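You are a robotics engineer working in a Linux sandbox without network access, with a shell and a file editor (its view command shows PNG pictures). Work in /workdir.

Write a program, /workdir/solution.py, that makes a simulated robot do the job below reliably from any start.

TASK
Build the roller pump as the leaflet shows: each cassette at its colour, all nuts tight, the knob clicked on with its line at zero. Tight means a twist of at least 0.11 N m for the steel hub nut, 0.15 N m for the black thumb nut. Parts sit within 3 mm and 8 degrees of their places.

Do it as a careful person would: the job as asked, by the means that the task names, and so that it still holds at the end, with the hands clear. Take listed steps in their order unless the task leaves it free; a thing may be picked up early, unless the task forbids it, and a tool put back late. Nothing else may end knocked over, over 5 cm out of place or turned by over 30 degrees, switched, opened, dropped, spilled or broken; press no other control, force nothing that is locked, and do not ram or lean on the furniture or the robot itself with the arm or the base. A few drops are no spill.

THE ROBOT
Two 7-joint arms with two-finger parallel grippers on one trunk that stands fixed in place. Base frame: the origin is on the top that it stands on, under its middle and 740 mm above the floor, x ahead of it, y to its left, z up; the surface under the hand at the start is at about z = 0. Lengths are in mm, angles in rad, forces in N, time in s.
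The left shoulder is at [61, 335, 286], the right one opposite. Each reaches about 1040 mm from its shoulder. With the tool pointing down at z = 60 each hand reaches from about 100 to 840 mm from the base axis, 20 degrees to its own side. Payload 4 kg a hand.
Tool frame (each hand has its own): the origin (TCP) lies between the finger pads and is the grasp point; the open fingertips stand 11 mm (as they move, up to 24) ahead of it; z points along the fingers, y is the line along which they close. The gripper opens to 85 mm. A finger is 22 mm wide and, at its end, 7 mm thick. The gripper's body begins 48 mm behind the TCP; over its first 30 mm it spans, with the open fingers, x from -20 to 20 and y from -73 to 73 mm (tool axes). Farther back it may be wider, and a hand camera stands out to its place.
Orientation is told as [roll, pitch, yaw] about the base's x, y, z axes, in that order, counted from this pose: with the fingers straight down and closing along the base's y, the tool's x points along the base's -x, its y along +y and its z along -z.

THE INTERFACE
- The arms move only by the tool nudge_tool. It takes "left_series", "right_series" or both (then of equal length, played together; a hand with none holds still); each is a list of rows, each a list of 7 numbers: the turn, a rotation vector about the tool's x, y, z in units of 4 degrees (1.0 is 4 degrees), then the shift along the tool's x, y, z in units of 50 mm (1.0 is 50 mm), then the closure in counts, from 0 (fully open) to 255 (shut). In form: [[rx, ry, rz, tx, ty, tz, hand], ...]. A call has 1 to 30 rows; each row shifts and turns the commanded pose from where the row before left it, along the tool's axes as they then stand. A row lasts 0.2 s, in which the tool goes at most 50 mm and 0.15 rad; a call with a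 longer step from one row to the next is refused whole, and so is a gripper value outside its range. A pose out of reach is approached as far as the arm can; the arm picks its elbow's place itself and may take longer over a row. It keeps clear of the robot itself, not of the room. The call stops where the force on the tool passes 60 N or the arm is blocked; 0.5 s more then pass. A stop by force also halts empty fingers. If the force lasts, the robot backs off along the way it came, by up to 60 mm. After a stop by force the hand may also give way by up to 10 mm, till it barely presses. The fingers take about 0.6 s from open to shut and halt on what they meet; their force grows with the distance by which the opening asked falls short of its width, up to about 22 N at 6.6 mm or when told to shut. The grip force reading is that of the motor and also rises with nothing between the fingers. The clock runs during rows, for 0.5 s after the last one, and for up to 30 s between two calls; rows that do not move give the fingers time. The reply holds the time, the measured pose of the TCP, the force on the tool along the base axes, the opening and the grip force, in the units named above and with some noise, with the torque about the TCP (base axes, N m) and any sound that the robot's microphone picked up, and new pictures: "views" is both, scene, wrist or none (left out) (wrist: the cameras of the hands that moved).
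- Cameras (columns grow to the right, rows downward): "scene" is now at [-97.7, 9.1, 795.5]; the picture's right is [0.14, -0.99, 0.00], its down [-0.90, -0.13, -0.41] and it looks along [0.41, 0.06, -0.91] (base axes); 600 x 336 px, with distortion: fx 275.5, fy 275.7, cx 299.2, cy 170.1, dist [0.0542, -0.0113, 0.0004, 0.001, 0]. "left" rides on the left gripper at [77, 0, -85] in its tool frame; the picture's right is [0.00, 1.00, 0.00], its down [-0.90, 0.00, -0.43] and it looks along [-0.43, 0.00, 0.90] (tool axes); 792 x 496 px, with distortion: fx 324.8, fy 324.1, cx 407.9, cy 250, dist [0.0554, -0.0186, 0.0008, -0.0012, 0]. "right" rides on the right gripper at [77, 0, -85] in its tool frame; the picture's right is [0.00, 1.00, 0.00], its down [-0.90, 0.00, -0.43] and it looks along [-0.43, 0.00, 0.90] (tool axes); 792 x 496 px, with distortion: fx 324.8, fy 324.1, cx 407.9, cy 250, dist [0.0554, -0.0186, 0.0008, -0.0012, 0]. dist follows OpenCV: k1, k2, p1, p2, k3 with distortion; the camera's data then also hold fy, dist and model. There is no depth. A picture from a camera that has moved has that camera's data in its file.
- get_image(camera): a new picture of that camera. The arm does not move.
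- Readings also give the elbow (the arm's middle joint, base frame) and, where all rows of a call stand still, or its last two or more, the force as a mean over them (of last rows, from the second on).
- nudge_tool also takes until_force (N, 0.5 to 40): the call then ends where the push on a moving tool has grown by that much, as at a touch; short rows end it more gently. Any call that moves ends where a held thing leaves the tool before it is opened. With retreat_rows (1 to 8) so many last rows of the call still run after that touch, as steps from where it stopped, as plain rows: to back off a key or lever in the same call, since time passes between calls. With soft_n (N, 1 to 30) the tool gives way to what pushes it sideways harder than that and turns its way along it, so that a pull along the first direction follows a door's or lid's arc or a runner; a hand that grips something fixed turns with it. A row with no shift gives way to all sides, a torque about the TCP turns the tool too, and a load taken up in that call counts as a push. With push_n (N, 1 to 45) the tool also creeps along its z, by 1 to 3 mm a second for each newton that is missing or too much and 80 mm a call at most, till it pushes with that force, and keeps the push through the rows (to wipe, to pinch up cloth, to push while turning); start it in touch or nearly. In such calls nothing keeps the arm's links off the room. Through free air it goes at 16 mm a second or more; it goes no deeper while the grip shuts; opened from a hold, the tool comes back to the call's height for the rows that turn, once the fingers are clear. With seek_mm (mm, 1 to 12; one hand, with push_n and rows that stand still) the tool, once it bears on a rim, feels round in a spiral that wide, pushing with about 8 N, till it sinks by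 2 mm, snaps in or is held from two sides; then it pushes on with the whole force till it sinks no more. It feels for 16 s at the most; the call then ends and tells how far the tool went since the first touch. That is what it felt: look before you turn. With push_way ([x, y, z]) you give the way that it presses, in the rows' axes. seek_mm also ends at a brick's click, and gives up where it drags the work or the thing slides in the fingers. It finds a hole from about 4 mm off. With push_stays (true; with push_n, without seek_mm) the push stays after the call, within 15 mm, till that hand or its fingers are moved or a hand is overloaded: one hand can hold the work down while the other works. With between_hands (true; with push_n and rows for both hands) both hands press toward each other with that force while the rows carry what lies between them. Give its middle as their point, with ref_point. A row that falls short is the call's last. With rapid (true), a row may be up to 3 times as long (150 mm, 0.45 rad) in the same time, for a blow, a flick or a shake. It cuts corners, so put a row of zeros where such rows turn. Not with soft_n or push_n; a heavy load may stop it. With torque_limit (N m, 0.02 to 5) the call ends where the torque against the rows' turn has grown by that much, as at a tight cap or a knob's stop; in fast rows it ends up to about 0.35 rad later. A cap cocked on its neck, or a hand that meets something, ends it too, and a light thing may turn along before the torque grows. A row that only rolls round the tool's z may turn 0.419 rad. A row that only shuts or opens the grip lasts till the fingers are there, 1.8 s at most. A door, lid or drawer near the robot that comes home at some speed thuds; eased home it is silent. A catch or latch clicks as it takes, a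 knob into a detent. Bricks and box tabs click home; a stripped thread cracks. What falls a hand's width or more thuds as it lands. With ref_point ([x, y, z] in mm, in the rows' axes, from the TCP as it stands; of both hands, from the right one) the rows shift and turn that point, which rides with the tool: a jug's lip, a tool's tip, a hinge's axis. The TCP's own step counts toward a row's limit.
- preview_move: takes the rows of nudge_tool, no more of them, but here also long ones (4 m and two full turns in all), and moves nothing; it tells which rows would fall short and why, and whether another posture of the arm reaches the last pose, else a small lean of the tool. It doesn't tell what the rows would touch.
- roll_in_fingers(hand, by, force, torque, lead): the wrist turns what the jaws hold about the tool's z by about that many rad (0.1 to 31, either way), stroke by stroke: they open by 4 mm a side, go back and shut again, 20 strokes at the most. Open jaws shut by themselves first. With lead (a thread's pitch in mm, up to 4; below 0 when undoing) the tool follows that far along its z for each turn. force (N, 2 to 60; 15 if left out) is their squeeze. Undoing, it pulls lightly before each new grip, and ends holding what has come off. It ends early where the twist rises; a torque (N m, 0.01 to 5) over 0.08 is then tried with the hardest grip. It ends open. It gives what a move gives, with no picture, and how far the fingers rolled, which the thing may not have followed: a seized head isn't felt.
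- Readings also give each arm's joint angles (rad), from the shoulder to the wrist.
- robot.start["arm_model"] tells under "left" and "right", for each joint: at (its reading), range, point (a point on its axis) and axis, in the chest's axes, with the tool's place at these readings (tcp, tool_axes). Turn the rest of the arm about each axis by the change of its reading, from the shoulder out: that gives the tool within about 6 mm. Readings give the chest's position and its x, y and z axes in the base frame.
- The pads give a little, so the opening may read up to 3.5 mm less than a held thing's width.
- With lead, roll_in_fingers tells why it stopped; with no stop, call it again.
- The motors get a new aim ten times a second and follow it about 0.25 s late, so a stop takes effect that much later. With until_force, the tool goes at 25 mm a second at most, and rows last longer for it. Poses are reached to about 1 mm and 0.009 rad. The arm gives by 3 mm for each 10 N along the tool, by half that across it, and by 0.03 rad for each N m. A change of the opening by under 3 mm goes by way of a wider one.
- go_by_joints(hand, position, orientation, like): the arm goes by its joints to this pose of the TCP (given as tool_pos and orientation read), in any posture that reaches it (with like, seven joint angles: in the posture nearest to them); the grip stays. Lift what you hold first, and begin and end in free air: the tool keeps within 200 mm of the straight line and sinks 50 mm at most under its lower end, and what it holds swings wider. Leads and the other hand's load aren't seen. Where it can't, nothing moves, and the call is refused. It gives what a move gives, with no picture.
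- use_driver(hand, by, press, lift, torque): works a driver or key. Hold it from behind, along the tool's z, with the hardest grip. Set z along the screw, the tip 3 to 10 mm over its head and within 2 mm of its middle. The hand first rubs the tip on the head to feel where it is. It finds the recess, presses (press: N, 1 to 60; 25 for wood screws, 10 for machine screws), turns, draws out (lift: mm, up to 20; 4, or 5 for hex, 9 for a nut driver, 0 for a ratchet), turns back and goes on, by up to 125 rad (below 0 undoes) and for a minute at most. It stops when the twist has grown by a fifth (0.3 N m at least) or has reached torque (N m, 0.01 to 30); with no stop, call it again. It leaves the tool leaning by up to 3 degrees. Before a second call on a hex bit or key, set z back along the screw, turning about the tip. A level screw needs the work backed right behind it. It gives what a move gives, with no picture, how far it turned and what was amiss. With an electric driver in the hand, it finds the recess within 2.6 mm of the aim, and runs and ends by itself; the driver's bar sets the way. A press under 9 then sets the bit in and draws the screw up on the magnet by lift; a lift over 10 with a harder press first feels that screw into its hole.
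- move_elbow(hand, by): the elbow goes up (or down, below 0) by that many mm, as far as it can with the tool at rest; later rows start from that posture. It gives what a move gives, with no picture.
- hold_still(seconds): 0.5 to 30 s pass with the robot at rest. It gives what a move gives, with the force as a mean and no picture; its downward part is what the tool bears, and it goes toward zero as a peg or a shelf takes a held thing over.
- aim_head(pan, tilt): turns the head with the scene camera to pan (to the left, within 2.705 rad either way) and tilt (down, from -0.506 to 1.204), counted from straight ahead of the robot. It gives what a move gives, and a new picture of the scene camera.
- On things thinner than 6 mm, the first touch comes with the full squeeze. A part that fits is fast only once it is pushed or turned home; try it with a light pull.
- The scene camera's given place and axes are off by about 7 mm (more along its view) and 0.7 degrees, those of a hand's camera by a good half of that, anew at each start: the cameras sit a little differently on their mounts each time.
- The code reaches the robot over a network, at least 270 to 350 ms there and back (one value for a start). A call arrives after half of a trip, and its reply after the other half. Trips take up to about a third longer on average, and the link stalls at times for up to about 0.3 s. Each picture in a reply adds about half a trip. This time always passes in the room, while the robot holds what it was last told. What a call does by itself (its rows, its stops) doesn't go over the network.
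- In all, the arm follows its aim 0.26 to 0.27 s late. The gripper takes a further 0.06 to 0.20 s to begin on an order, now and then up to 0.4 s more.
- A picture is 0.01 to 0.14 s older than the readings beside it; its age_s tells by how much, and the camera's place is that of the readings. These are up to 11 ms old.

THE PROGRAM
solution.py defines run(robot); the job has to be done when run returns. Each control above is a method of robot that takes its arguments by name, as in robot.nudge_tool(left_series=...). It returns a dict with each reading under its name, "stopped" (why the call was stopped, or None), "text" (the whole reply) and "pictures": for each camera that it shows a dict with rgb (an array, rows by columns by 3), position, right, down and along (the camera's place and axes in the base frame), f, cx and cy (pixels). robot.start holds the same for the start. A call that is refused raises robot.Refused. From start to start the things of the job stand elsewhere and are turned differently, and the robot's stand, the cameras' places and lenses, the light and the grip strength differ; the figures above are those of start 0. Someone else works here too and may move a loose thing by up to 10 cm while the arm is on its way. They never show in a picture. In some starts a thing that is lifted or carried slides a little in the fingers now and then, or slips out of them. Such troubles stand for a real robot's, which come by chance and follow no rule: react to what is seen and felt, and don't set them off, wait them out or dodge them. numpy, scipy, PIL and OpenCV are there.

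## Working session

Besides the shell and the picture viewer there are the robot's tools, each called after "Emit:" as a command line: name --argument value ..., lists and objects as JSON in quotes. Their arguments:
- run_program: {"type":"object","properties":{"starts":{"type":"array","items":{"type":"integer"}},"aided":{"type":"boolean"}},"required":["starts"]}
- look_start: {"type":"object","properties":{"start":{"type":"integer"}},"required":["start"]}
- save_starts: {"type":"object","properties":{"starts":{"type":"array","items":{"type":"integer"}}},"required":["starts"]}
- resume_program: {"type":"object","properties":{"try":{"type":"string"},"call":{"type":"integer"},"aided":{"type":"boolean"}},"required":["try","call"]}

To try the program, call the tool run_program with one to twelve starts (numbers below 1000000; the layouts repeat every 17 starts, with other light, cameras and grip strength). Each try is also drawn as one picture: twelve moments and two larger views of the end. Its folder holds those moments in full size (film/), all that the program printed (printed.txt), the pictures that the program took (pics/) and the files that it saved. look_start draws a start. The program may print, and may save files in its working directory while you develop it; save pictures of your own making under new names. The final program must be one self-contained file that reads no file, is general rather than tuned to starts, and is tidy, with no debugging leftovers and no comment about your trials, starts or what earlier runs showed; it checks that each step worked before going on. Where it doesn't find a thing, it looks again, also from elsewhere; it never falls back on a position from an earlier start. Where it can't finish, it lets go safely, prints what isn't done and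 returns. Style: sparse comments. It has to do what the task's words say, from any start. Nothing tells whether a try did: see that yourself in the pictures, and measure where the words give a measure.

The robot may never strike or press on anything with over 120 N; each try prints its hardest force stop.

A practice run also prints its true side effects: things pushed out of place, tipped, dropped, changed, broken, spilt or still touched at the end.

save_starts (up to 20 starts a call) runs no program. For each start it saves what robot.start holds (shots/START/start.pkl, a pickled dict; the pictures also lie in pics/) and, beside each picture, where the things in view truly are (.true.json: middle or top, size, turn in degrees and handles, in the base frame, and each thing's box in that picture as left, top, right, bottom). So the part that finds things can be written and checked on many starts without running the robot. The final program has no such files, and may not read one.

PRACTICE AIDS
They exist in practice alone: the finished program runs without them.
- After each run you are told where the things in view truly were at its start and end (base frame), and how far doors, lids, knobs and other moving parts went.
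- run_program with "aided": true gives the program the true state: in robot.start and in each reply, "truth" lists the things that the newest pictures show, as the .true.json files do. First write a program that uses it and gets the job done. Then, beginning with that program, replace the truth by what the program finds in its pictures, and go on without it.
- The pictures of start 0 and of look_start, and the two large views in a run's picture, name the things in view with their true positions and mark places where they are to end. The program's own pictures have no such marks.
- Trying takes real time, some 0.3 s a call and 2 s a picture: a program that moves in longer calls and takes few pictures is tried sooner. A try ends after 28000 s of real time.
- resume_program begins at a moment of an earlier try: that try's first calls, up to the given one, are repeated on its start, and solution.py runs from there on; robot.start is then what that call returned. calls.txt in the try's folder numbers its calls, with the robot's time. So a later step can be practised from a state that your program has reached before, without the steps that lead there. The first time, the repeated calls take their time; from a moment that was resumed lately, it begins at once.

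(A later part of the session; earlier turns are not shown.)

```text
[378 775] in hand [-0.65  0.03 -1.12] [ 0.   -1.04  0.  ] 0.97
[378 775] drive [0.33 0.42 0.  ] -0.04 1.00
[381 779] in hand [-0.02 -0.01  0.01] [-0.  -0.1  0. ] 0.95
   <382 nudge_tool> stopped in row 5 (right hand): the force on the tool changed by as much as was asked; the commanded pose now lies on the row's line, as far along as the tool got
[382 781] felt [-0.75 -0.33  6.2 ] [ 0.3 -1.   0.2]
[383 784] started [-0.55 -0.13  4.6 ] [ 0.2 -4.   5.3]
   <387 roll_in_fingers> fingers rolled: 3.997 | strokes: 3
[387 810] rolled [-0.14 -0.39 31.8 ] 4.92 [-0.16  0.07 -0.04] 37.30
[389 812] seated [0.86 1.95 0.  ] -0.00 0.58
[389 812] CHECKPOINT seat 11
[391 818] plan knob [433.31 167.59   0.  ] left 14.18 177.02
[393 823] sight [-0.24  0.47  0.  ] 3.35 0.67 0.99
[395 826] close [ 0.42 -0.49  0.  ] -0.23 0.77
[399 832] shut 25.90 [-0.47 -0.14 -0.26] [-0.06  0.   -0.32]
[399 832] held [-0.95  0.1  27.5 ] [-0.17 -0.07  0.32] 0.91
[402 839] in hand [ 0.05  0.01 -0.01] [-0.    0.14 -0.01] 0.91
[402 839] drive [-0.34 -0.31  0.  ] 0.12 0.98
[406 844] in hand [0.03 0.01 0.02] [0.   0.11 0.03] 0.91
   <408 nudge_tool> heard: snap | stopped in row 6 (left hand): the force on the tool changed by as much as was asked; the commanded pose now lies on the row's line, as far along as the tool got
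[408 848] felt [-0.35 -0.19 -0.11] [-0.4  0.2 -1.3]
[411 852] knob True  snap
[412 853] seated [-0.35 -0.02  0.  ] 0.82 0.68
[412 853] CHECKPOINT seat 12
cpu 81.297503209

start 112: the program ran to its end; ended at 2743 s after 693 calls; force stops 0; side effects: none; picture: runs/010_start112/film.png
truly, at the start (base frame, mm): pump rotor middle [376.0, 248.0, 16.0], turned 108.0 degrees; pump roller middle [252.0, -31.0, 9.0], turned 38.0 degrees; pump roller middle [272.0, -78.0, 9.0], turned 99.0 degrees; pump roller middle [301.0, 24.0, 9.0], turned 179.0 degrees; rotor plate middle [150.0, 14.0, 7.0], turned -164.0 degrees; blue hose cassette middle [127.0, -217.0, 18.0], turned 63.0 degrees; orange hose cassette middle [179.0, -370.0, 18.0], turned -42.0 degrees; pump guard middle [293.0, -393.0, 16.0], turned -72.0 degrees; steel hub nut middle [366.0, -41.0, 7.0], turned 76.0 degrees; black thumb nut middle [224.0, -561.0, 7.0], turned -77.0 degrees; black thumb nut middle [410.0, -581.0, 7.0], turned 5.0 degrees; speed knob middle [568.0, 133.0, 9.0], turned 69.0 degrees; leaflet middle [593.0, -167.0, 133.0], turned -98.0 degrees; pump drive middle [323.0, -200.0, 54.0], turned -90.0 degrees; guard rest middle [293.0, -393.0, 7.0], turned -72.0 degrees
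truly, at the end (base frame, mm): pump rotor middle [339.0, -200.0, 77.0], turned 5.0 degrees; pump roller middle [341.0, -221.0, 79.0], turned -158.0 degrees; pump roller middle [360.0, -198.0, 79.0], turned 12.0 degrees; rotor plate middle [339.0, -200.0, 96.0], turned 95.0 degrees; blue hose cassette middle [339.0, -162.0, 78.0], turned 90.0 degrees; orange hose cassette middle [340.0, -237.0, 78.0], turned -89.0 degrees; pump guard middle [324.0, -423.0, 11.0], turned -75.0 degrees; steel hub nut middle [339.0, -200.0, 115.0], turned 110.0 degrees; black thumb nut middle [224.0, -561.0, 7.0], turned -77.0 degrees; black thumb nut middle [410.0, -581.0, 7.0], turned 5.0 degrees; speed knob middle [568.0, 133.0, 9.0], turned 69.0 degrees; leaflet middle [593.0, -167.0, 133.0], turned -98.0 degrees; pump drive middle [322.0, -200.0, 54.0], turned -89.0 degrees
0.23 0.70
[691 2733]   spot guard [ 332.67 -450.86   13.  ] -75.56 0.16 0.67
[691 2733]   spot guard [ 235.16 -184.47   13.  ] 74.71 0.02 0.51
[691 2733]   spot guard [53.16  1.77 13.  ] -45.57 0.04 0.84
[691 2733]   spot guard [ 311.6 -370.1   13. ] -74.43 0.13 0.96
[691 2733]   spot guard [ 233.48 -245.94   13.  ] -74.89 -0.01 0.19
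[691 2733]   spot guard [135.73 331.9   13.  ] 22.06 0.05 0.50
[691 2733]   spot guard [339.24 -87.68  13.  ] 0.56 0.18 0.71
[691 2733]   spot guard [300.67 -88.24  13.  ] 0.84 0.18 0.68
[691 2733]   spot guard [ 260.87 -146.07   13.  ] 0.75 -0.05 0.88
[691 2733]   spot guard [36.28 23.55 13.  ] 1.48 -0.01 0.76
Trouble: no guard is in sight
[691 2733]   at left [303.7 501.1 312.3] [-0.25 -0.04] 85.10 [ 0.15  0.21 -0.05]
   <692 nudge_tool> hardest press of base, trunk or arm so far: 55 N | stops so far: 4
   <693 nudge_tool> hardest press of base, trunk or arm so far: 55 N | stops so far: 4
Traceback (most recent call last):
  File "solution.py", line 1517, in run
    experiment(robot)
    ~~~~~~~~~~^^^^^^^
  File "solution.py", line 1541, in experiment
    job.build()
    ~~~~~~~~~^^
  File "solution.py", line 1070, in build
    self.persist(lambda: self.mount(step))
    ~~~~~~~~~~~~^^^^^^^^^^^^^^^^^^^^^^^^^^
  File "solution.py", line 1076, in persist
    return action()
  File "solution.py", line 1070, in <lambda>
    self.persist(lambda: self.mount(step))
                         ~~~~~~~~~~^^^^^^
  File "solution.py", line 1397, in mount
    arm, seat = self.fetch(step)
                ~~~~~~~~~~^^^^^^
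  File "solution.py", line 1291, in fetch
    raise Trouble(f'no {next(iter(seats)).name} is in sight')
<run_path>.Trouble: no guard is in sight
Traceback (most recent call last):
  File "solution.py", line 1517, in run
    experiment(robot)
    ~~~~~~~~~~^^^^^^^
  File "solution.py", line 1541, in experiment
    job.build()
    ~~~~~~~~~^^
  File "solution.py", line 1070, in build
    self.persist(lambda: self.mount(step))
    ~~~~~~~~~~~~^^^^^^^^^^^^^^^^^^^^^^^^^^
  File "solution.py", line 1076, in persist
    return action()
  File "solution.py", line 1070, in <lambda>
    self.persist(lambda: self.mount(step))
                         ~~~~~~~~~~^^^^^^
  File "solution.py", line 1397, in mount
    arm, seat = self.fetch(step)
                ~~~~~~~~~~^^^^^^
  File "solution.py", line 1291, in fetch
    raise Trouble(f'no {next(iter(seats)).name} is in sight')
<run_path>.Trouble: no guard is in sight

cpu 1275.226554747

start 114: the program ran to its end; ended at 876 s after 423 calls; force stops 0; side effects: none; picture: runs/010_start114/film.png
truly, at the start (base frame, mm): pump rotor middle [526.0, 220.0, 16.0], turned -154.0 degrees; pump roller middle [336.0, 87.0, 9.0], turned -130.0 degrees; pump roller middle [320.0, 256.0, 9.0], turned -1.0 degrees; pump roller middle [299.0, 84.0, 9.0], turned -117.0 degrees; pump roller middle [306.0, 135.0, 9.0], turned -123.0 degrees; rotor plate middle [85.0, 173.0, 7.0], turned 60.0 degrees; blue hose cassette middle [171.0, -311.0, 18.0], turned -84.0 degrees; orange hose cassette middle [189.0, -477.0, 18.0], turned -22.0 degrees; pump guard middle [336.0, -284.0, 16.0], turned -70.0 degrees; steel hub nut middle [422.0, 100.0, 7.0], turned 1.0 degrees; black thumb nut middle [385.0, -414.0, 7.0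], turned -98.0 degrees; black thumb nut middle [369.0, -473.0, 7.0], turned -156.0 degrees; speed knob middle [289.0, 303.0, 9.0], turned -173.0 degrees; leaflet middle [602.0, -78.0, 133.0], turned -100.0 degrees; pump drive middle [323.0, -100.0, 54.0], turned -90.0 degrees; guard rest middle [336.0, -284.0, 7.0], turned -70.0 degrees
truly, at the end (base frame, mm): pump rotor middle [340.0, -100.0, 77.0], turned -177.0 degrees; pump roller middle [319.0, -101.0, 79.0], turned -62.0 degrees; pump roller middle [384.0, -107.0, 67.0], turned -104.0 degrees; rotor plate middle [340.0, -100.0, 96.0], turned 94.0 degrees; blue hose cassette middle [341.0, -63.0, 78.0], turned 90.0 degrees; orange hose cassette middle [340.0, -137.0, 78.0], turned -90.0 degrees; pump guard middle [340.0, -100.0, 99.0], turned 90.0 degrees; steel hub nut middle [340.0, -100.0, 115.0], turned 6.0 degrees; black thumb nut middle [340.0, -46.0, 114.0], turned -14.0 degrees; black thumb nut middle [340.0, -154.0, 114.0], turned -65.0 degrees; speed knob middle [274.0, -148.0, 70.0], turned -90.0 degrees; leaflet middle [602.0, -78.0, 133.0], turned -100.0 degrees; guard rest middle [336.0, -284.0, 7.0], turned -70.0 degrees
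 was asked; the commanded pose now lies on the row's line, as far along as the tool got
[360 733] felt [-0.06  0.05  5.49] [ 0.6 -0.4  0.6]
[361 736] started [-0.46  1.15  4.99] [-2.2 -1.7  2.8]
   <366 roll_in_fingers> fingers rolled: 3.997 | strokes: 3
[366 762] rolled [-0.02 -0.43 31.4 ] 4.52 [ 0.03 -0.07 -0.04] 37.30
[368 764] seated [-0.13  2.52  0.  ] -0.00 0.57
[368 764] CHECKPOINT seat 10
[369 764] plan thumb nut [ 368.48 -472.79    0.  ] right 14.54 185.16
[371 769] sight [-0.18  0.25  0.  ] -0.00 0.64 0.84
[373 772] close [ 0.15 -0.04  0.  ] 0.00 0.84
[378 778] shut 24.40 [ 0.23  1.69 -0.68] [ 0.51  0.15 -0.13]
[378 778] held [ 0.13 -0.09 26.2 ] [-0.38 -0.01  0.53] 0.95
[381 785] in hand [-0.22 -0.    0.24] [ 0.   -0.34  0.  ] 0.97
[381 785] drive [-0.08  0.23  0.  ] 0.01 1.00
[388 792] in hand [-0.34  0.    0.32] [ 0.   -0.54  0.  ] 0.97
   <389 nudge_tool> stopped in row 4 (right hand): the force on the tool changed by as much as was asked; the commanded pose now lies on the row's line, as far along as the tool got
[389 794] felt [-0.29 -0.63  5.1 ] [-0.3 -1.7  0.1]
[390 798] started [-0.39  0.47  4.7 ] [ 1.4 -3.2  2.9]
   <395 roll_in_fingers> fingers rolled: 3.997 | strokes: 3
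[395 825] rolled [-0.29 -0.56 31.  ] 4.12 [ 0.05 -0.16 -0.25] 37.40
[397 828] seated [0.83 1.68 0.  ] -0.00 0.59
[397 828] CHECKPOINT seat 11
[398 828] plan knob [289.3  302.71   0.  ] right 11.13 152.55
[401 838] sight [-0.16 -0.48  0.  ] -0.37 0.66 0.84
[403 841] close [0.01 0.05 0.  ] -0.75 0.91
[408 848] shut 26.10 [-0.36  1.22  0.24] [ 0.02 -0.1  -0.29]
[408 848] held [-0.61 -0.11 28.01] [ 0.14 -0.    0.17] 0.96
[411 854] in hand [-0.13  0.01  0.23] [0.01 0.21 0.72] 0.93
[411 854] drive [ 0.11 -0.58  0.  ] -0.11 1.00
[415 859] in hand [-0.02  0.   -0.02] [0.01 0.09 0.65] 0.95
   <416 nudge_tool> stopped in row 5 (right hand): the force on the tool changed by as much as was asked; the commanded pose now lies on the row's line, as far along as the tool got
[416 861] felt [ 0.22  1.07 10.29] [ 0.4 -1.2  0.8]
[417 864] pushed {} [0.12 0.67 3.39] [ 0.99 -2.    5.06]
   <418 nudge_tool> the right tool went since the first touch: [0.1, -0.5, -0.8] | heard: snap | stopped in row 2 (right hand): it sank and bears again, or is held from two sides; the commanded pose is now the measured one
[418 866] pushed {'seek_mm': 3} [ 0.42  0.37 -0.31] [ 1.16 -3.17  5.5 ]
[421 869] knob True  snap
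[422 870] seated [0.14 0.21 0.  ] 1.63 0.61
[422 870] CHECKPOINT seat 12
cpu 67.009960882

start 115: the program ran to its end; ended at 1427 s after 497 calls; force stops 0; side effects: none; picture: runs/010_start115/film.png
truly, at the start (base frame, mm): pump rotor middle [274.0, 153.0, 16.0], turned 178.0 degrees; pump roller middle [150.0, 239.0, 9.0], turned -166.0 degrees; pump roller middle [244.0, 239.0, 9.0], turned -41.0 degrees; pump roller middle [197.0, 169.0, 9.0], turned -127.0 degrees; pump roller middle [129.0, 313.0, 9.0], turned 30.0 degrees; rotor plate middle [68.0, 115.0, 7.0], turned 58.0 degrees; blue hose cassette middle [54.0, -178.0, 18.0], turned 12.0 degrees; orange hose cassette middle [167.0, -215.0, 18.0], turned -98.0 degrees; pump guard middle [301.0, -240.0, 16.0], turned -88.0 degrees; steel hub nut middle [338.0, 250.0, 7.0], turned -112.0 degrees; black thumb nut middle [147.0, -332.0, 7.0], turned -111.0 degrees; black thumb nut middle [235.0, -318.0, 7.0], turned 172.0 degrees; speed knob middle [277.0, 290.0, 9.0], turned -151.0 degrees; leaflet middle [454.0, -39.0, 133.0], turned -92.0 degrees; pump drive middle [223.0, 0.0, 54.0], turned -90.0 degrees; guard rest middle [301.0, -240.0, 7.0], turned -88.0 degrees
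truly, at the end (base frame, mm): pump rotor middle [240.0, 0.0, 77.0], turned -180.0 degrees; pump roller middle [218.0, 0.0, 79.0], turned -107.0 degrees; pump roller middle [240.0, 22.0, 79.0], turned -22.0 degrees; pump roller middle [260.0, 1.0, 79.0], turned 157.0 degrees; pump roller middle [251.0, 311.0, 7.0], turned 126.0 degrees; rotor plate middle [68.0, 115.0, 7.0], turned 58.0 degrees; blue hose cassette middle [54.0, -178.0, 18.0], turned 12.0 degrees; orange hose cassette middle [167.0, -215.0, 18.0], turned -98.0 degrees; pump guard middle [301.0, -240.0, 16.0], turned -88.0 degrees; steel hub nut middle [338.0, 250.0, 7.0], turned -112.0 degrees; black thumb nut middle [147.0, -332.0, 7.0], turned -111.0 degrees; black thumb nut middle [235.0, -318.0, 7.0], turned 172.0 degrees; speed knob middle [277.0, 290.0, 9.0], turned -151.0 degrees; leaflet middle [454.0, -39.0, 133.0], turned -92.0 degrees
 528.71 -257.73    0.  ] -0.00 0.11 0.95
[495 1422]   spot roller [ 507.94 -257.22    0.  ] 0.00 0.03 0.97
[495 1422]   spot roller [ 429.64 -245.33    0.  ] -0.00 0.17 0.00
[495 1422]   spot roller [ 410.32 -244.87    0.  ] -0.00 0.19 0.00
[495 1422]   spot roller [ 400.78 -244.58    0.  ] 0.00 0.16 0.00
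[495 1422]   spot roller [685.71 292.13   0.  ] -0.00 0.04 0.88
[495 1422]   spot roller [684.31 230.38   0.  ] -0.00 0.03 0.79
[495 1422]   spot roller [685.47 308.11   0.  ] -0.00 0.05 0.85
[495 1422]   spot roller [ 492.04 -256.69    0.  ] 0.00 0.02 0.96
[495 1422]   spot roller [685.05 262.26   0.  ] -0.00 0.03 0.82
[495 1422]   spot roller [683.81 552.96   0.  ] -0.00 0.06 0.88
[495 1422]   spot roller [686.24 277.4    0.  ] -0.00 0.02 0.86
[495 1422]   spot roller [565.14 -25.05   0.  ] -0.00 0.17 0.00
Trouble: no roller is in sight
[495 1422]   at left [304.5 502.4 314.8] [ 0.24 -0.04] 85.30 [-0.3  -0.09  0.38]
Traceback (most recent call last):
  File "solution.py", line 1517, in run
    experiment(robot)
    ~~~~~~~~~~^^^^^^^
  File "solution.py", line 1541, in experiment
    job.build()
    ~~~~~~~~~^^
  File "solution.py", line 1070, in build
    self.persist(lambda: self.mount(step))
    ~~~~~~~~~~~~^^^^^^^^^^^^^^^^^^^^^^^^^^
  File "solution.py", line 1076, in persist
    return action()
  File "solution.py", line 1070, in <lambda>
    self.persist(lambda: self.mount(step))
                         ~~~~~~~~~~^^^^^^
  File "solution.py", line 1397, in mount
    arm, seat = self.fetch(step)
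                ~~~~~~~~~~^^^^^^
  File "solution.py", line 1291, in fetch
    raise Trouble(f'no {next(iter(seats)).name} is in sight')
<run_path>.Trouble: no roller is in sight
Traceback (most recent call last):
  File "solution.py", line 1517, in run
    experiment(robot)
    ~~~~~~~~~~^^^^^^^
  File "solution.py", line 1541, in experiment
    job.build()
    ~~~~~~~~~^^
  File "solution.py", line 1070, in build
    self.persist(lambda: self.mount(step))
    ~~~~~~~~~~~~^^^^^^^^^^^^^^^^^^^^^^^^^^
  File "solution.py", line 1076, in persist
    return action()
  File "solution.py", line 1070, in <lambda>
    self.persist(lambda: self.mount(step))
                         ~~~~~~~~~~^^^^^^
  File "solution.py", line 1397, in mount
    arm, seat = self.fetch(step)
                ~~~~~~~~~~^^^^^^
  File "solution.py", line 1291, in fetch
    raise Trouble(f'no {next(iter(seats)).name} is in sight')
<run_path>.Trouble: no roller is in sight

cpu 313.549754596

start 116: the program ran to its end; ended at 877 s after 419 calls; force stops 0; side effects: none; picture: runs/010_start116/film.png
truly, at the start (base frame, mm): pump rotor middle [126.0, 189.0, 16.0], turned 23.0 degrees; pump roller middle [220.0, 72.0, 9.0], turned 177.0 degrees; pump roller middle [209.0, 230.0, 9.0], turned -70.0 degrees; pump roller middle [193.0, 107.0, 9.0], turned -115.0 degrees; pump roller middle [366.0, 150.0, 9.0], turned -30.0 degrees; rotor plate middle [370.0, 69.0, 7.0], turned -31.0 degrees; blue hose cassette middle [271.0, -251.0, 18.0], turned 86.0 degrees; orange hose cassette middle [170.0, -387.0, 18.0], turned 99.0 degrees; pump guard middle [375.0, -281.0, 16.0], turned -80.0 degrees; steel hub nut middle [478.0, 202.0, 7.0], turned 129.0 degrees; black thumb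 nut middle [398.0, -394.0, 7.0], turned -145.0 degrees; black thumb nut middle [470.0, -394.0, 7.0], turned 6.0 degrees; speed knob middle [360.0, 231.0, 9.0], turned 119.0 degrees; pump drive middle [323.0, -100.0, 54.0], turned -90.0 degrees; leaflet middle [550.0, -141.0, 133.0], turned -89.0 degrees; guard rest middle [375.0, -281.0, 7.0], turned -80.0 degrees
truly, at the end (base frame, mm): pump rotor middle [340.0, -100.0, 77.0], turned 4.0 degrees; pump roller middle [380.0, -111.0, 67.0], turned -101.0 degrees; pump roller middle [319.0, -102.0, 79.0], turned 177.0 degrees; rotor plate middle [340.0, -100.0, 96.0], turned -86.0 degrees; blue hose cassette middle [341.0, -63.0, 78.0], turned 91.0 degrees; orange hose cassette middle [340.0, -137.0, 78.0], turned -90.0 degrees; pump guard middle [341.0, -100.0, 99.0], turned 90.0 degrees; steel hub nut middle [340.0, -100.0, 115.0], turned 111.0 degrees; black thumb nut middle [340.0, -46.0, 114.0], turned -42.0 degrees; black thumb nut middle [340.0, -154.0, 114.0], turned -167.0 degrees; speed knob middle [274.0, -148.0, 70.0], turned -90.0 degrees; leaflet middle [550.0, -141.0, 133.0], turned -89.0 degrees; guard rest middle [375.0, -281.0, 7.0], turned -80.0 degrees
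.04 1.00
[360 732] in hand [ 0.2   0.01 -0.34] [ 0.   -0.46  0.  ] 1.00
   <361 nudge_tool> stopped in row 4 (right hand): the force on the tool changed by as much as was asked; the commanded pose now lies on the row's line, as far along as the tool got
[361 734] felt [0.73 1.07 5.5 ] [-0.8 -0.4  0.6]
[362 738] started [ 1.33 -0.63  4.8 ] [-1.7  2.3  5.7]
   <367 roll_in_fingers> fingers rolled: 3.997 | strokes: 3
[367 763] rolled [ 0.25 -0.48 30.8 ] 3.92 [-0.13  0.13 -0.16] 37.60
[369 765] seated [-0.19  2.27  0.  ] -0.00 0.56
[369 765] CHECKPOINT seat 10
[370 765] plan thumb nut [ 469.8  -394.44    0.  ] right 13.85 291.06
   <372 move_elbow> right hand out of reach, approached as far as the arm can: row 1
[373 773] sight [0.54 0.49 0.  ] -0.00 0.65 0.94
[375 775] close [ 0.21 -0.29  0.  ] 0.00 0.77
[380 782] shut 24.90 [ 0.14 -0.02 -0.18] [ 0.05  0.08 -0.26]
[380 782] held [-0.03 -0.06 26.7 ] [-0.25  0.01  0.37] 0.99
[383 790] in hand [-0.28 -0.01  0.3 ] [ 0.   -0.65  0.  ] 0.96
[383 790] drive [ 0.06 -0.13  0.  ] -0.04 1.00
[388 795] in hand [-0.3  -0.01  0.31] [ 0.   -0.75  0.  ] 0.95
   <389 nudge_tool> stopped in row 5 (right hand): the force on the tool changed by as much as was asked; the commanded pose now lies on the row's line, as far along as the tool got
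[389 797] felt [ 0.07 -0.29  5.3 ] [ 0.2 -0.8  0.2]
[390 801] started [ 0.17 -0.09  4.8 ] [-0.7  1.2  5.4]
   <392 roll_in_fingers> fingers rolled: 3.997 | strokes: 3
[392 824] rolled [ 0.26  0.35 31.2 ] 4.32 [ 0.08 -0.33 -0.33] 37.50
[394 826] seated [1.03 2.   0.  ] -0.00 0.57
[394 826] CHECKPOINT seat 11
[396 832] plan knob [359.13 230.47   0.  ] left 14.65 132.32
[398 836] sight [ 0.04 -0.03  0.  ] -0.35 0.66 0.99
[400 839] close [0.19 0.09 0.  ] -0.03 0.81
[404 845] shut 26.20 [ 0.22 -0.27  0.15] [ 0.14  0.21 -0.11]
[404 845] held [-0.02  0.1  27.91] [-0.03  0.    0.49] 0.96
   <408 move_elbow> left hand out of reach, approached as far as the arm can: row 1
[409 858] in hand [-0.22 -0.03  0.15] [ 0.01 -0.16  0.71] 0.94
[409 858] drive [ 0.14 -0.1   0.  ] -0.00 0.99
[412 862] in hand [-0.24 -0.03  0.16] [ 0.01 -0.18  0.69] 0.94
   <414 nudge_tool> heard: snap | stopped in row 6 (left hand): the force on the tool changed by as much as was asked; the commanded pose now lies on the row's line, as far along as the tool got
[414 866] felt [ 0.52  0.38 -0.31] [ 1.2 -0.7 -1.8]
[417 869] knob True  snap
[418 870] seated [ 0.21 -0.06  0.  ] -0.07 0.57
[418 870] CHECKPOINT seat 12
cpu 69.280308161
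```

```bash
cd /workdir/runs
for s in 010_*; do echo "== $s"; grep -n "^Trouble\|thud\|left the\|slip\|blocked" $s/printed.txt | cut -c1-200 | uniq -f1 | head -8; done
```

```text
== 010_start103
113:   <205 nudge_tool> heard: thud | stopped in row 8 (left hand): the held thing left the tool; the commanded pose is now the measured one
114:Trouble: the left hand was stopped: stopped in row 8 (left hand): the held thing left the tool; the commanded pose is now the measured one
137:   <244 nudge_tool> stopped in row 2 (left hand): the held thing left the tool; the commanded pose is now the measured one
138:Trouble: the left hand was stopped: stopped in row 2 (left hand): the held thing left the tool; the commanded pose is now the measured one
159:   <286 nudge_tool> heard: thud | stopped in row 11 (left hand): the held thing left the tool; the commanded pose is now the measured one
160:Trouble: the left hand was stopped: stopped in row 11 (left hand): the held thing left the tool; the commanded pose is now the measured one
== 010_start104
97:Trouble: the right hand fell short of its aim
112:   <168 nudge_tool> heard: thud
== 010_start105
68:   <118 nudge_tool> heard: thud | stopped in row 8 (right hand): the held thing left the tool; the commanded pose is now the measured one
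69:Trouble: the right hand was stopped: stopped in row 8 (right hand): the held thing left the tool; the commanded pose is now the measured one
652:Trouble: no roller is in sight
== 010_start106
== 010_start108
26:Trouble: the rotor is not where it was
== 010_start109
32:   <42 nudge_tool> stopped in row 8 (right hand): the held thing left the tool; the commanded pose is now the measured one
33:Trouble: the right hand was stopped: stopped in row 8 (right hand): the held thing left the tool; the commanded pose is now the measured one
148:Trouble: the plate does not go on
155:Trouble: the plate has been moved
== 010_start110
89:Trouble: the roller is not where it was
== 010_start111
129:Trouble: the right hand fell short of its aim
147:   <232 nudge_tool> heard: thud
== 010_start112
170:   <298 nudge_tool> stopped in row 9 (right hand): the held thing left the tool; the commanded pose is now the measured one
171:Trouble: the right hand was stopped: stopped in row 9 (right hand): the held thing left the tool; the commanded pose is now the measured one
200:Trouble: the guard is not where it was
471:   <398 nudge_tool> the left upper arm leant on something, up to 57 N | hardest press of base, trunk or arm so far: 54 N | stops so far: 1 | stopped in row 10 (left hand): the arm was blocked (upp
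472:Trouble: the left hand was stopped: stopped in row 10 (left hand): the arm was blocked (upper arm on something outside); the commanded pose is now the measured one
473:Trouble: no guard is in sight
492:   <402 nudge_tool> the left upper arm leant on something, up to 53 N | hardest press of base, trunk or arm so far: 54 N | stops so far: 2 | stopped in row 3 (left hand): the arm was blocked (uppe
493:Trouble: the left hand was stopped: stopped in row 3 (left hand): the arm was blocked (upper arm on something outside); the commanded pose is now the measured one
== 010_start114
68:Trouble: the roller is not where it was
== 010_start115
86:   <158 nudge_tool> heard: thud | stopped in row 11 (right hand): the held thing left the tool; the commanded pose is now the measured one
87:Trouble: the right hand was stopped: stopped in row 11 (right hand): the held thing left the tool; the commanded pose is now the measured one
341:Trouble: no roller is in sight
== 010_start116
28:Trouble: the rotor is not where it was
```

```bash
cd /workdir/runs && sh() { echo "== $1"; sed -n "$2p" 010_start$1/printed.txt | grep -v "spot" | sed 's/; the commanded pose.*//; s/the force on the tool changed by as much as was asked/F/' | cut -c1-170; }; sh 103 108,118; sh 103 133,142; sh 103 155,166;  sh 104 92,116; sh 105 64,70; sh 108 24,32; sh 109 28,38; sh 109 132,160; sh 112 165,173; sh 112 192,201; sh 115 82,88
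```

```text
== 103
[195 376] plan hub nut [345.43  73.3    0.  ] left 14.10 63.06
[197 382] sight [ 0.02 -0.22  0.  ] -0.00 0.77 0.77
[199 385] close [ 0.09 -0.02  0.  ] -0.00 0.96
[203 391] shut 24.60 [-0.64 -0.3  -0.08] [-0.03  0.27 -0.35]
[203 391] held [-0.46  0.2  26.8 ] [ 0.56  0.   -0.59] 1.00
   <205 nudge_tool> heard: thud | stopped in row 8 (left hand): the held thing left the tool
Trouble: the left hand was stopped: stopped in row 8 (left hand): the held thing left the tool
[205 395]   at left [332.5  43.5 194.3] [ 0.24 -0.01] 0.00 [ 0.2 -0.7 -0.1]
[209 399] plan hub nut [346.09  73.6    0.  ] left 14.10 78.16
[211 403] sight [ 0.26 -0.12  0.  ] -0.00 0.73 0.94
== 103
[235 463] sight [ 0.27 -0.07  0.  ] -0.13 0.73 0.82
[237 466] close [ 0.02 -0.16  0.  ] -0.02 0.87
[242 473] shut 51.90 [ 0.07 -0.18  0.05] [ 0.18 -0.03  0.01]
[242 473] held [-3.1   0.21 34.61] [0.11 0.02 0.66] 0.90
   <244 nudge_tool> stopped in row 2 (left hand): the held thing left the tool
Trouble: the left hand was stopped: stopped in row 2 (left hand): the held thing left the tool
[244 477]   at left [ 185.9 -203.2  143.7] [-0.25  0.15] 0.00 [-0.4 -0.2  1.1]
[249 482] plan blue cassette [ 209.28 -225.88    0.  ] left 13.20 141.26
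[251 486] sight [-0.   -0.57  0.  ] -0.00 0.71 0.76
== 103
[278 532] sight [0.48 0.04 0.  ] 0.49 0.80 0.93
[280 535] close [-0.49  0.17  0.  ] -0.63 0.78
[284 542] shut 52.00 [ 0.18 -0.08  0.48] [-0.09 -0.09  0.09]
[284 542] held [ 1.27  0.16 37.3 ] [-0.11  0.03  0.51] 0.96
   <286 nudge_tool> heard: thud | stopped in row 11 (left hand): the held thing left the tool
Trouble: the left hand was stopped: stopped in row 11 (left hand): the held thing left the tool
[286 547]   at left [174.8 -68.5 194.9] [ 0.61 -0.23] 0.00 [-0.1  0.4  0.3]
[292 555] plan orange cassette [   2.18 -145.75    0.  ] left 13.75 88.83
[294 560] sight [-0.05 -0.16  0.  ] -0.16 0.74 0.90
[296 563] close [ 0.06 -0.07  0.  ] -0.29 0.83
[301 570] shut 52.30 [-0.   -0.16  0.25] [ 0.26 -0.19 -0.03]
== 104
[156 326] sight [0.44 0.55 0.  ] -0.34 0.73 0.63
[158 329] close [-0.81  0.09  0.  ] -0.54 0.70
[161 333] shut 21.90 [-0.42  0.18 -0.78] [-0.26  0.15 -0.27]
[161 333] held [ 6.86  0.14 32.36] [-0.12 -0.01  0.27] 0.69
   <163 nudge_tool> right hand out of reach, approached as far as the arm can: row 5 (row 5: joint 1 at its end (1 is at the shoulder); short by 19.0 mm and 0.0 rad)
Trouble: the right hand fell short of its aim
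[163 338]   at right [ 297.9 -518.5  109.6] [14.69 19.35] 21.90 [-1.1 -1.1 -0.6]
   <166 nudge_tool> right hand out of reach, approached as far as the arm can: row 1 (row 1: joint 1 at its end (1 is at the shoulder); short by 19.0 mm and 0.0 rad)
Trouble: the right hand fell short of its aim
   <168 nudge_tool> heard: thud
== 105
[110 234] sight [-0.06 -0.42  0.  ] -0.00 0.73 0.78
[112 236] close [-0.33 -0.24  0.  ] 0.00 0.91
[116 242] shut 14.60 [-0.29  0.5   0.56] [-0.22  0.05 -0.19]
[116 242] held [-0.08  0.24 29.8 ] [ 0.01 -0.09  0.6 ] 0.87
   <118 nudge_tool> heard: thud | stopped in row 8 (right hand): the held thing left the tool
Trouble: the right hand was stopped: stopped in row 8 (right hand): the held thing left the tool
[118 247]   at right [259.3 146.3 147.9] [-0.1  -0.39] 0.00 [ 1.1 -1.3  0. ]
== 108
[37 121] sight [-0.01 -0.34  0.  ] -0.06 0.69 0.89
[39 124] close [-0.35  0.52  0.  ] -0.32 0.03
Trouble: the rotor is not where it was
[39 124]   at right [300.4 288.2  60.1] [-0.48 -0.22] 69.40 [ 0.05 -0.23 -0.07]
[45 135] plan rotor [358.29 278.94   0.  ] left 14.72 181.03
[47 141] sight [-0.2   0.25  0.  ] -0.17 0.59 0.98
[49 144] close [-0.14  0.08  0.  ] 0.07 0.92
[54 151] shut 55.50 [-0.3   0.3  -0.28] [-0.05  0.39  0.07]
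== 109
[35 116] sight [0.64 0.01 0.  ] 0.17 0.71 0.65
[37 119] close [0.12 0.04 0.  ] -0.17 0.94
[40 125] shut 55.40 [ 0.51 -0.32  0.72] [-0.12  0.06  0.13]
[40 125] held [ 0.02  0.25 22.04] [-0.59 -0.02  0.52] 0.90
   <42 nudge_tool> stopped in row 8 (right hand): the held thing left the tool
Trouble: the right hand was stopped: stopped in row 8 (right hand): the held thing left the tool
[42 130]   at right [273.9  49.9 147.8] [ 0.06 -0.41] 0.00 [ 2.4 -1.3  0.7]
[47 135] plan rotor [175.64 123.64   0.  ] right 13.84 165.91
[49 140] sight [0.17 0.17 0.  ] -0.07 0.69 0.92
[51 143] close [ 0.23 -0.26  0.  ] 0.11 0.95
== 109
[227 450] pushed {} [-0.97 -0.31  4.11] [0.06 2.2  7.99]
   <228 nudge_tool> the left tool went since the first touch: [-0.1, 0.8, -0.5]
[228 467] pushed {'seek_mm': 3} [-1.17  0.59  3.51] [-0.13  0.31  7.38]
   <229 nudge_tool> the left tool went since the first touch: [1.6, -0.5, -0.1]
[229 484] pushed {'seek_mm': 3} [0.73 0.29 3.51] [-1.49 -0.12  7.54]
[231 487] in hand [-0.08 -0.03 -0.66] [-0.03  0.62  1.19] 0.69
[231 487] drive [-0.12  0.18  0.  ] 0.00 0.83
[231 487] rotor [ 0.04 -0.08] 2.71 0.45
[238 495] in hand [-0.13 -0.03 -0.6 ] [-0.03  0.63  0.96] 0.68
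   <240 nudge_tool> stopped in row 4 (left hand): F
[240 500] felt [-0.04  0.01  3.71] [-0.2 -0.4  0.4]
[241 502] pushed {} [ 0.26 -0.19  3.51] [-1.58  1.89  8.07]
   <242 nudge_tool> the left tool went since the first touch: [0.2, 1.9, 0.6] | stopped in row 2 (left hand): it sank and bears again, or is held from two sides
[242 519] pushed {'seek_mm': 3} [0.16 1.51 4.11] [-1.89  0.29  7.42]
   <243 nudge_tool> the left tool went since the first touch: [-1.0, -0.3, -0.1]
[243 536] pushed {'seek_mm': 3} [-0.64  1.11  3.71] [-0.51 -0.52  7.3 ]
Trouble: the plate does not go on
[244 538]   at left [338.9  -0.1 160.7] [-1.81 -1.32] 20.10 [-0.5  0.3 -0.7]
[249 545] in hand [-0.2  -0.05 -0.58] [ 0.05  0.01 -1.61] 0.73
   <251 nudge_tool> stopped in row 7 (left hand): F
[251 550] set down [175.     0.32   0.  ] [-0.4   0.91 -1.09] [-0.7 -0.2 -0.1]
[254 552] plan plate [174.61   1.23   0.  ] left 13.23 77.46
[256 558] sight [-0.48  0.1   0.  ] 15.23 0.81 0.80
Trouble: the plate has been moved
[256 558]   at left [174.9   1.3 137.6] [ 0.05 -0.3 ] 34.90 [0.16 0.08 0.03]
[260 562] plan plate [174.13   1.33   0.  ] left 13.25 152.16
[262 568] sight [ 0.27 -0.24  0.  ] -0.15 0.80 0.57
[264 571] close [-0.22  0.18  0.  ] 0.17 0.74
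[268 576] shut 21.30 [ 0.45 -0.37 -0.69] [-0.35 -0.27  0.15]
== 112
   <288 move_elbow> right hand out of reach, approached as far as the arm can: row 1
[289 598] sight [ 0.25 -0.27  0.  ] -0.40 0.77 0.91
[291 601] close [ 0.02 -0.15  0.  ] -0.17 0.92
[296 608] shut 52.00 [ 0.1  -1.2  -0.45] [ 0.09 -0.07  0.1 ]
[296 608] held [ 3.13  0.38 34.11] [-0.48 -0.02  0.36] 0.93
   <298 nudge_tool> stopped in row 9 (right hand): the held thing left the tool
Trouble: the right hand was stopped: stopped in row 9 (right hand): the held thing left the tool
[298 613]   at right [ 257.8 -124.   195.6] [0.61 0.13] 0.00 [0.1 0.  0.2]
== 112
   <338 move_elbow> right hand out of reach, approached as far as the arm can: row 1
[340 680] in hand [-0.03  0.03 -0.  ] [-0.01 -0.05 -0.06] 0.87
   <342 nudge_tool> stopped in row 2 (right hand): F
[342 683] set down [ 325.   -424.53    0.  ] [ 0.34 -0.46 12.77] [-0.3  0.   1.2]
[345 686] plan guard [ 325.31 -425.      0.  ] right 14.81 231.91
   <347 move_elbow> right hand out of reach, approached as far as the arm can: row 1
[348 691] sight [-2.09  2.46  0.  ] -3.68 0.51 0.86
[350 694] close [-0.04  0.64  0.  ] 0.03 0.42
Trouble: the guard is not where it was
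[350 694]   at right [ 323.9 -423.1   37.4] [ 0.03 -0.11] 63.20 [-0.11  0.06  0.09]
== 115
[151 308] sight [-0.37 -0.06  0.  ] -0.00 0.65 0.86
[153 310] close [-0.15  0.26  0.  ] 0.00 0.82
[156 315] shut 14.90 [ 0.2  -0.03  1.2 ] [0.04 0.01 0.34]
[156 315] held [ 6.16 -0.23 32.98] [-0.05  0.02  0.09] 0.69
   <158 nudge_tool> heard: thud | stopped in row 11 (right hand): the held thing left the tool
Trouble: the right hand was stopped: stopped in row 11 (right hand): the held thing left the tool
[158 320]   at right [231.5 250.2 117.7] [-7.92  4.74] 0.00 [-1.5  0.   0.2]
```

```bash
cd /workdir/runs && sh() { echo "== $1"; sed -n "$2p" 010_start$1/printed.txt | grep -v "spot" | sed 's/; the commanded pose.*//; s/the force on the tool changed by as much as was asked/F/' | cut -c1-170; }; for s in 114 116; do echo == $s; sed -n '/CHECKPOINT seat 0/,/CHECKPOINT seat 4/p' 010_start$s/printed.txt | grep "in hand\|felt\|pushed\|seated\|heard\|rotor\|Trouble" | sed 's/; the commanded pose.*//; s/the force on the tool changed by as much as was asked/F/' | cut -c1-150; done; sed -n '471p' 010_start112/printed.txt | cut -c1-50;  sed -n '470,476p' 010_start112/printed.txt | grep " at "
```

```text
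== 114
[71 174] in hand [-7.32 -0.17  6.91] [-0.   -5.12  0.  ] 0.82
[71 174] rotor [-0.32 -0.29] 0.52 0.73
[77 181] in hand [0.24 0.05 0.09] [-0.    1.52  0.  ] 0.84
[78 184] felt [ 1.04 -0.34 15.97] [-0.4  0.7  1. ]
[79 186] pushed {} [ 1.34 -0.64 15.67] [-0.23  0.91  8.09]
[80 193] pushed {'seek_mm': 3} [ 4.94  0.66 -7.63] [-0.03  0.24  6.28]
[84 198] seated [3.45 1.8  0.  ] 0.00 0.17
[96 220] in hand [-0.13 -0.02  0.01] [-0.  -0.2 -0. ] 0.85
[96 220] rotor [-0.37  0.1 ] 0.03 0.57
[100 225] in hand [ 0.1   0.03 -0.27] [ 0.   -0.12  0.  ] 0.78
[102 230] felt [ 0.12 -0.55  0.5 ] [ 0.  -0.4  0.4]
[106 235] seated [-0.36 -0.07  0.  ] -0.00 0.57
Trouble: the roller is not where it was
[127 269] in hand [-0.14  0.06 -0.18] [ 0.   -1.46  0.  ] 0.82
[127 269] rotor [-0.34  0.02] 0.31 0.75
[134 277] in hand [-0.01  0.05 -0.18] [ 0.   -0.83  0.  ] 0.76
[136 282] felt [-0.26 -0.24  0.3 ] [-0.1  0.1  0.7]
[140 288] seated [ 0.01 -0.31  0.  ] -0.00 0.54
[151 306] in hand [ 0.25  0.08 -0.52] [-0.   -0.77  0.  ] 0.84
[151 306] rotor [ 0.09 -0.34] 0.17 0.50
[154 310] in hand [ 0.01  0.07 -0.4 ] [ 0.   -1.24 -0.  ] 0.78
[156 315] felt [-0.29 -0.46  0.4 ] [-1.2  0.5  0.3]
[160 320] seated [-0.5  -0.98  0.  ] -0.00 0.61
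== 116
[98 224] in hand [-7.23  0.05  6.61] [-0.   -6.83  0.  ] 0.82
[98 224] rotor [-0.89  0.41] 0.55 0.71
[105 233] in hand [ 0.13  0.03 -0.1 ] [-0.    0.66  0.  ] 0.75
[106 235] felt [ 0.38  0.32 16.49] [0.  0.  1.2]
[107 238] pushed {} [ 1.48 -0.98 14.89] [0.74 0.63 7.37]
[108 247] pushed {'seek_mm': 3} [ 4.18 -6.68 -9.81] [ 0.54 -0.1   6.63]
[112 252] seated [3.98 2.57 0.  ] 0.00 0.19
[124 272] in hand [-0.13  0.01  0.33] [0.   1.31 0.  ] 0.87
[124 272] rotor [-0.17  0.34] 1.55 0.58
[129 278] in hand [-0.01  0.1   0.42] [-0.    1.84 -0.  ] 0.87
[137 287] in hand [-0.14 -0.01  0.12] [ 0.   -0.14  0.  ] 0.87
[139 292] felt [-1.16  0.26  0.39] [-0.1  0.2  0.9]
[143 298] seated [-0.15  0.01  0.  ] -0.00 0.59
[155 325] in hand [-0.31 -0.04  0.19] [-0.   -0.84 -0.  ] 0.81
[155 325] rotor [0.04 0.08] 2.19 0.68
[158 329] in hand [-0.26 -0.06  0.24] [ 0.   -0.38  0.  ] 0.79
[160 333] felt [-0.36  0.61  0.49] [1.  0.3 0.9]
[164 338] seated [-0.32  1.07  0.  ] -0.00 0.53
[176 364] in hand [-0.05  0.05  0.11] [0.   0.32 0.  ] 0.88
[176 364] rotor [-0.44  0.3 ] 0.16 0.52
[183 372] in hand [0.04 0.02 0.01] [0.   0.47 0.  ] 0.78
[185 377] felt [-0.08 -0.24  0.2 ] [0.5 0.  1.3]
[189 382] seated [-0.09 -0.42  0.  ] -0.00 0.62
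   <398 nudge_tool> the left upper arm leant on so
[398 1069]   at left [223.7 345.4 314.7] [0.47 0.77] 85.10 [ 0.2 -0.4  0.1]
```

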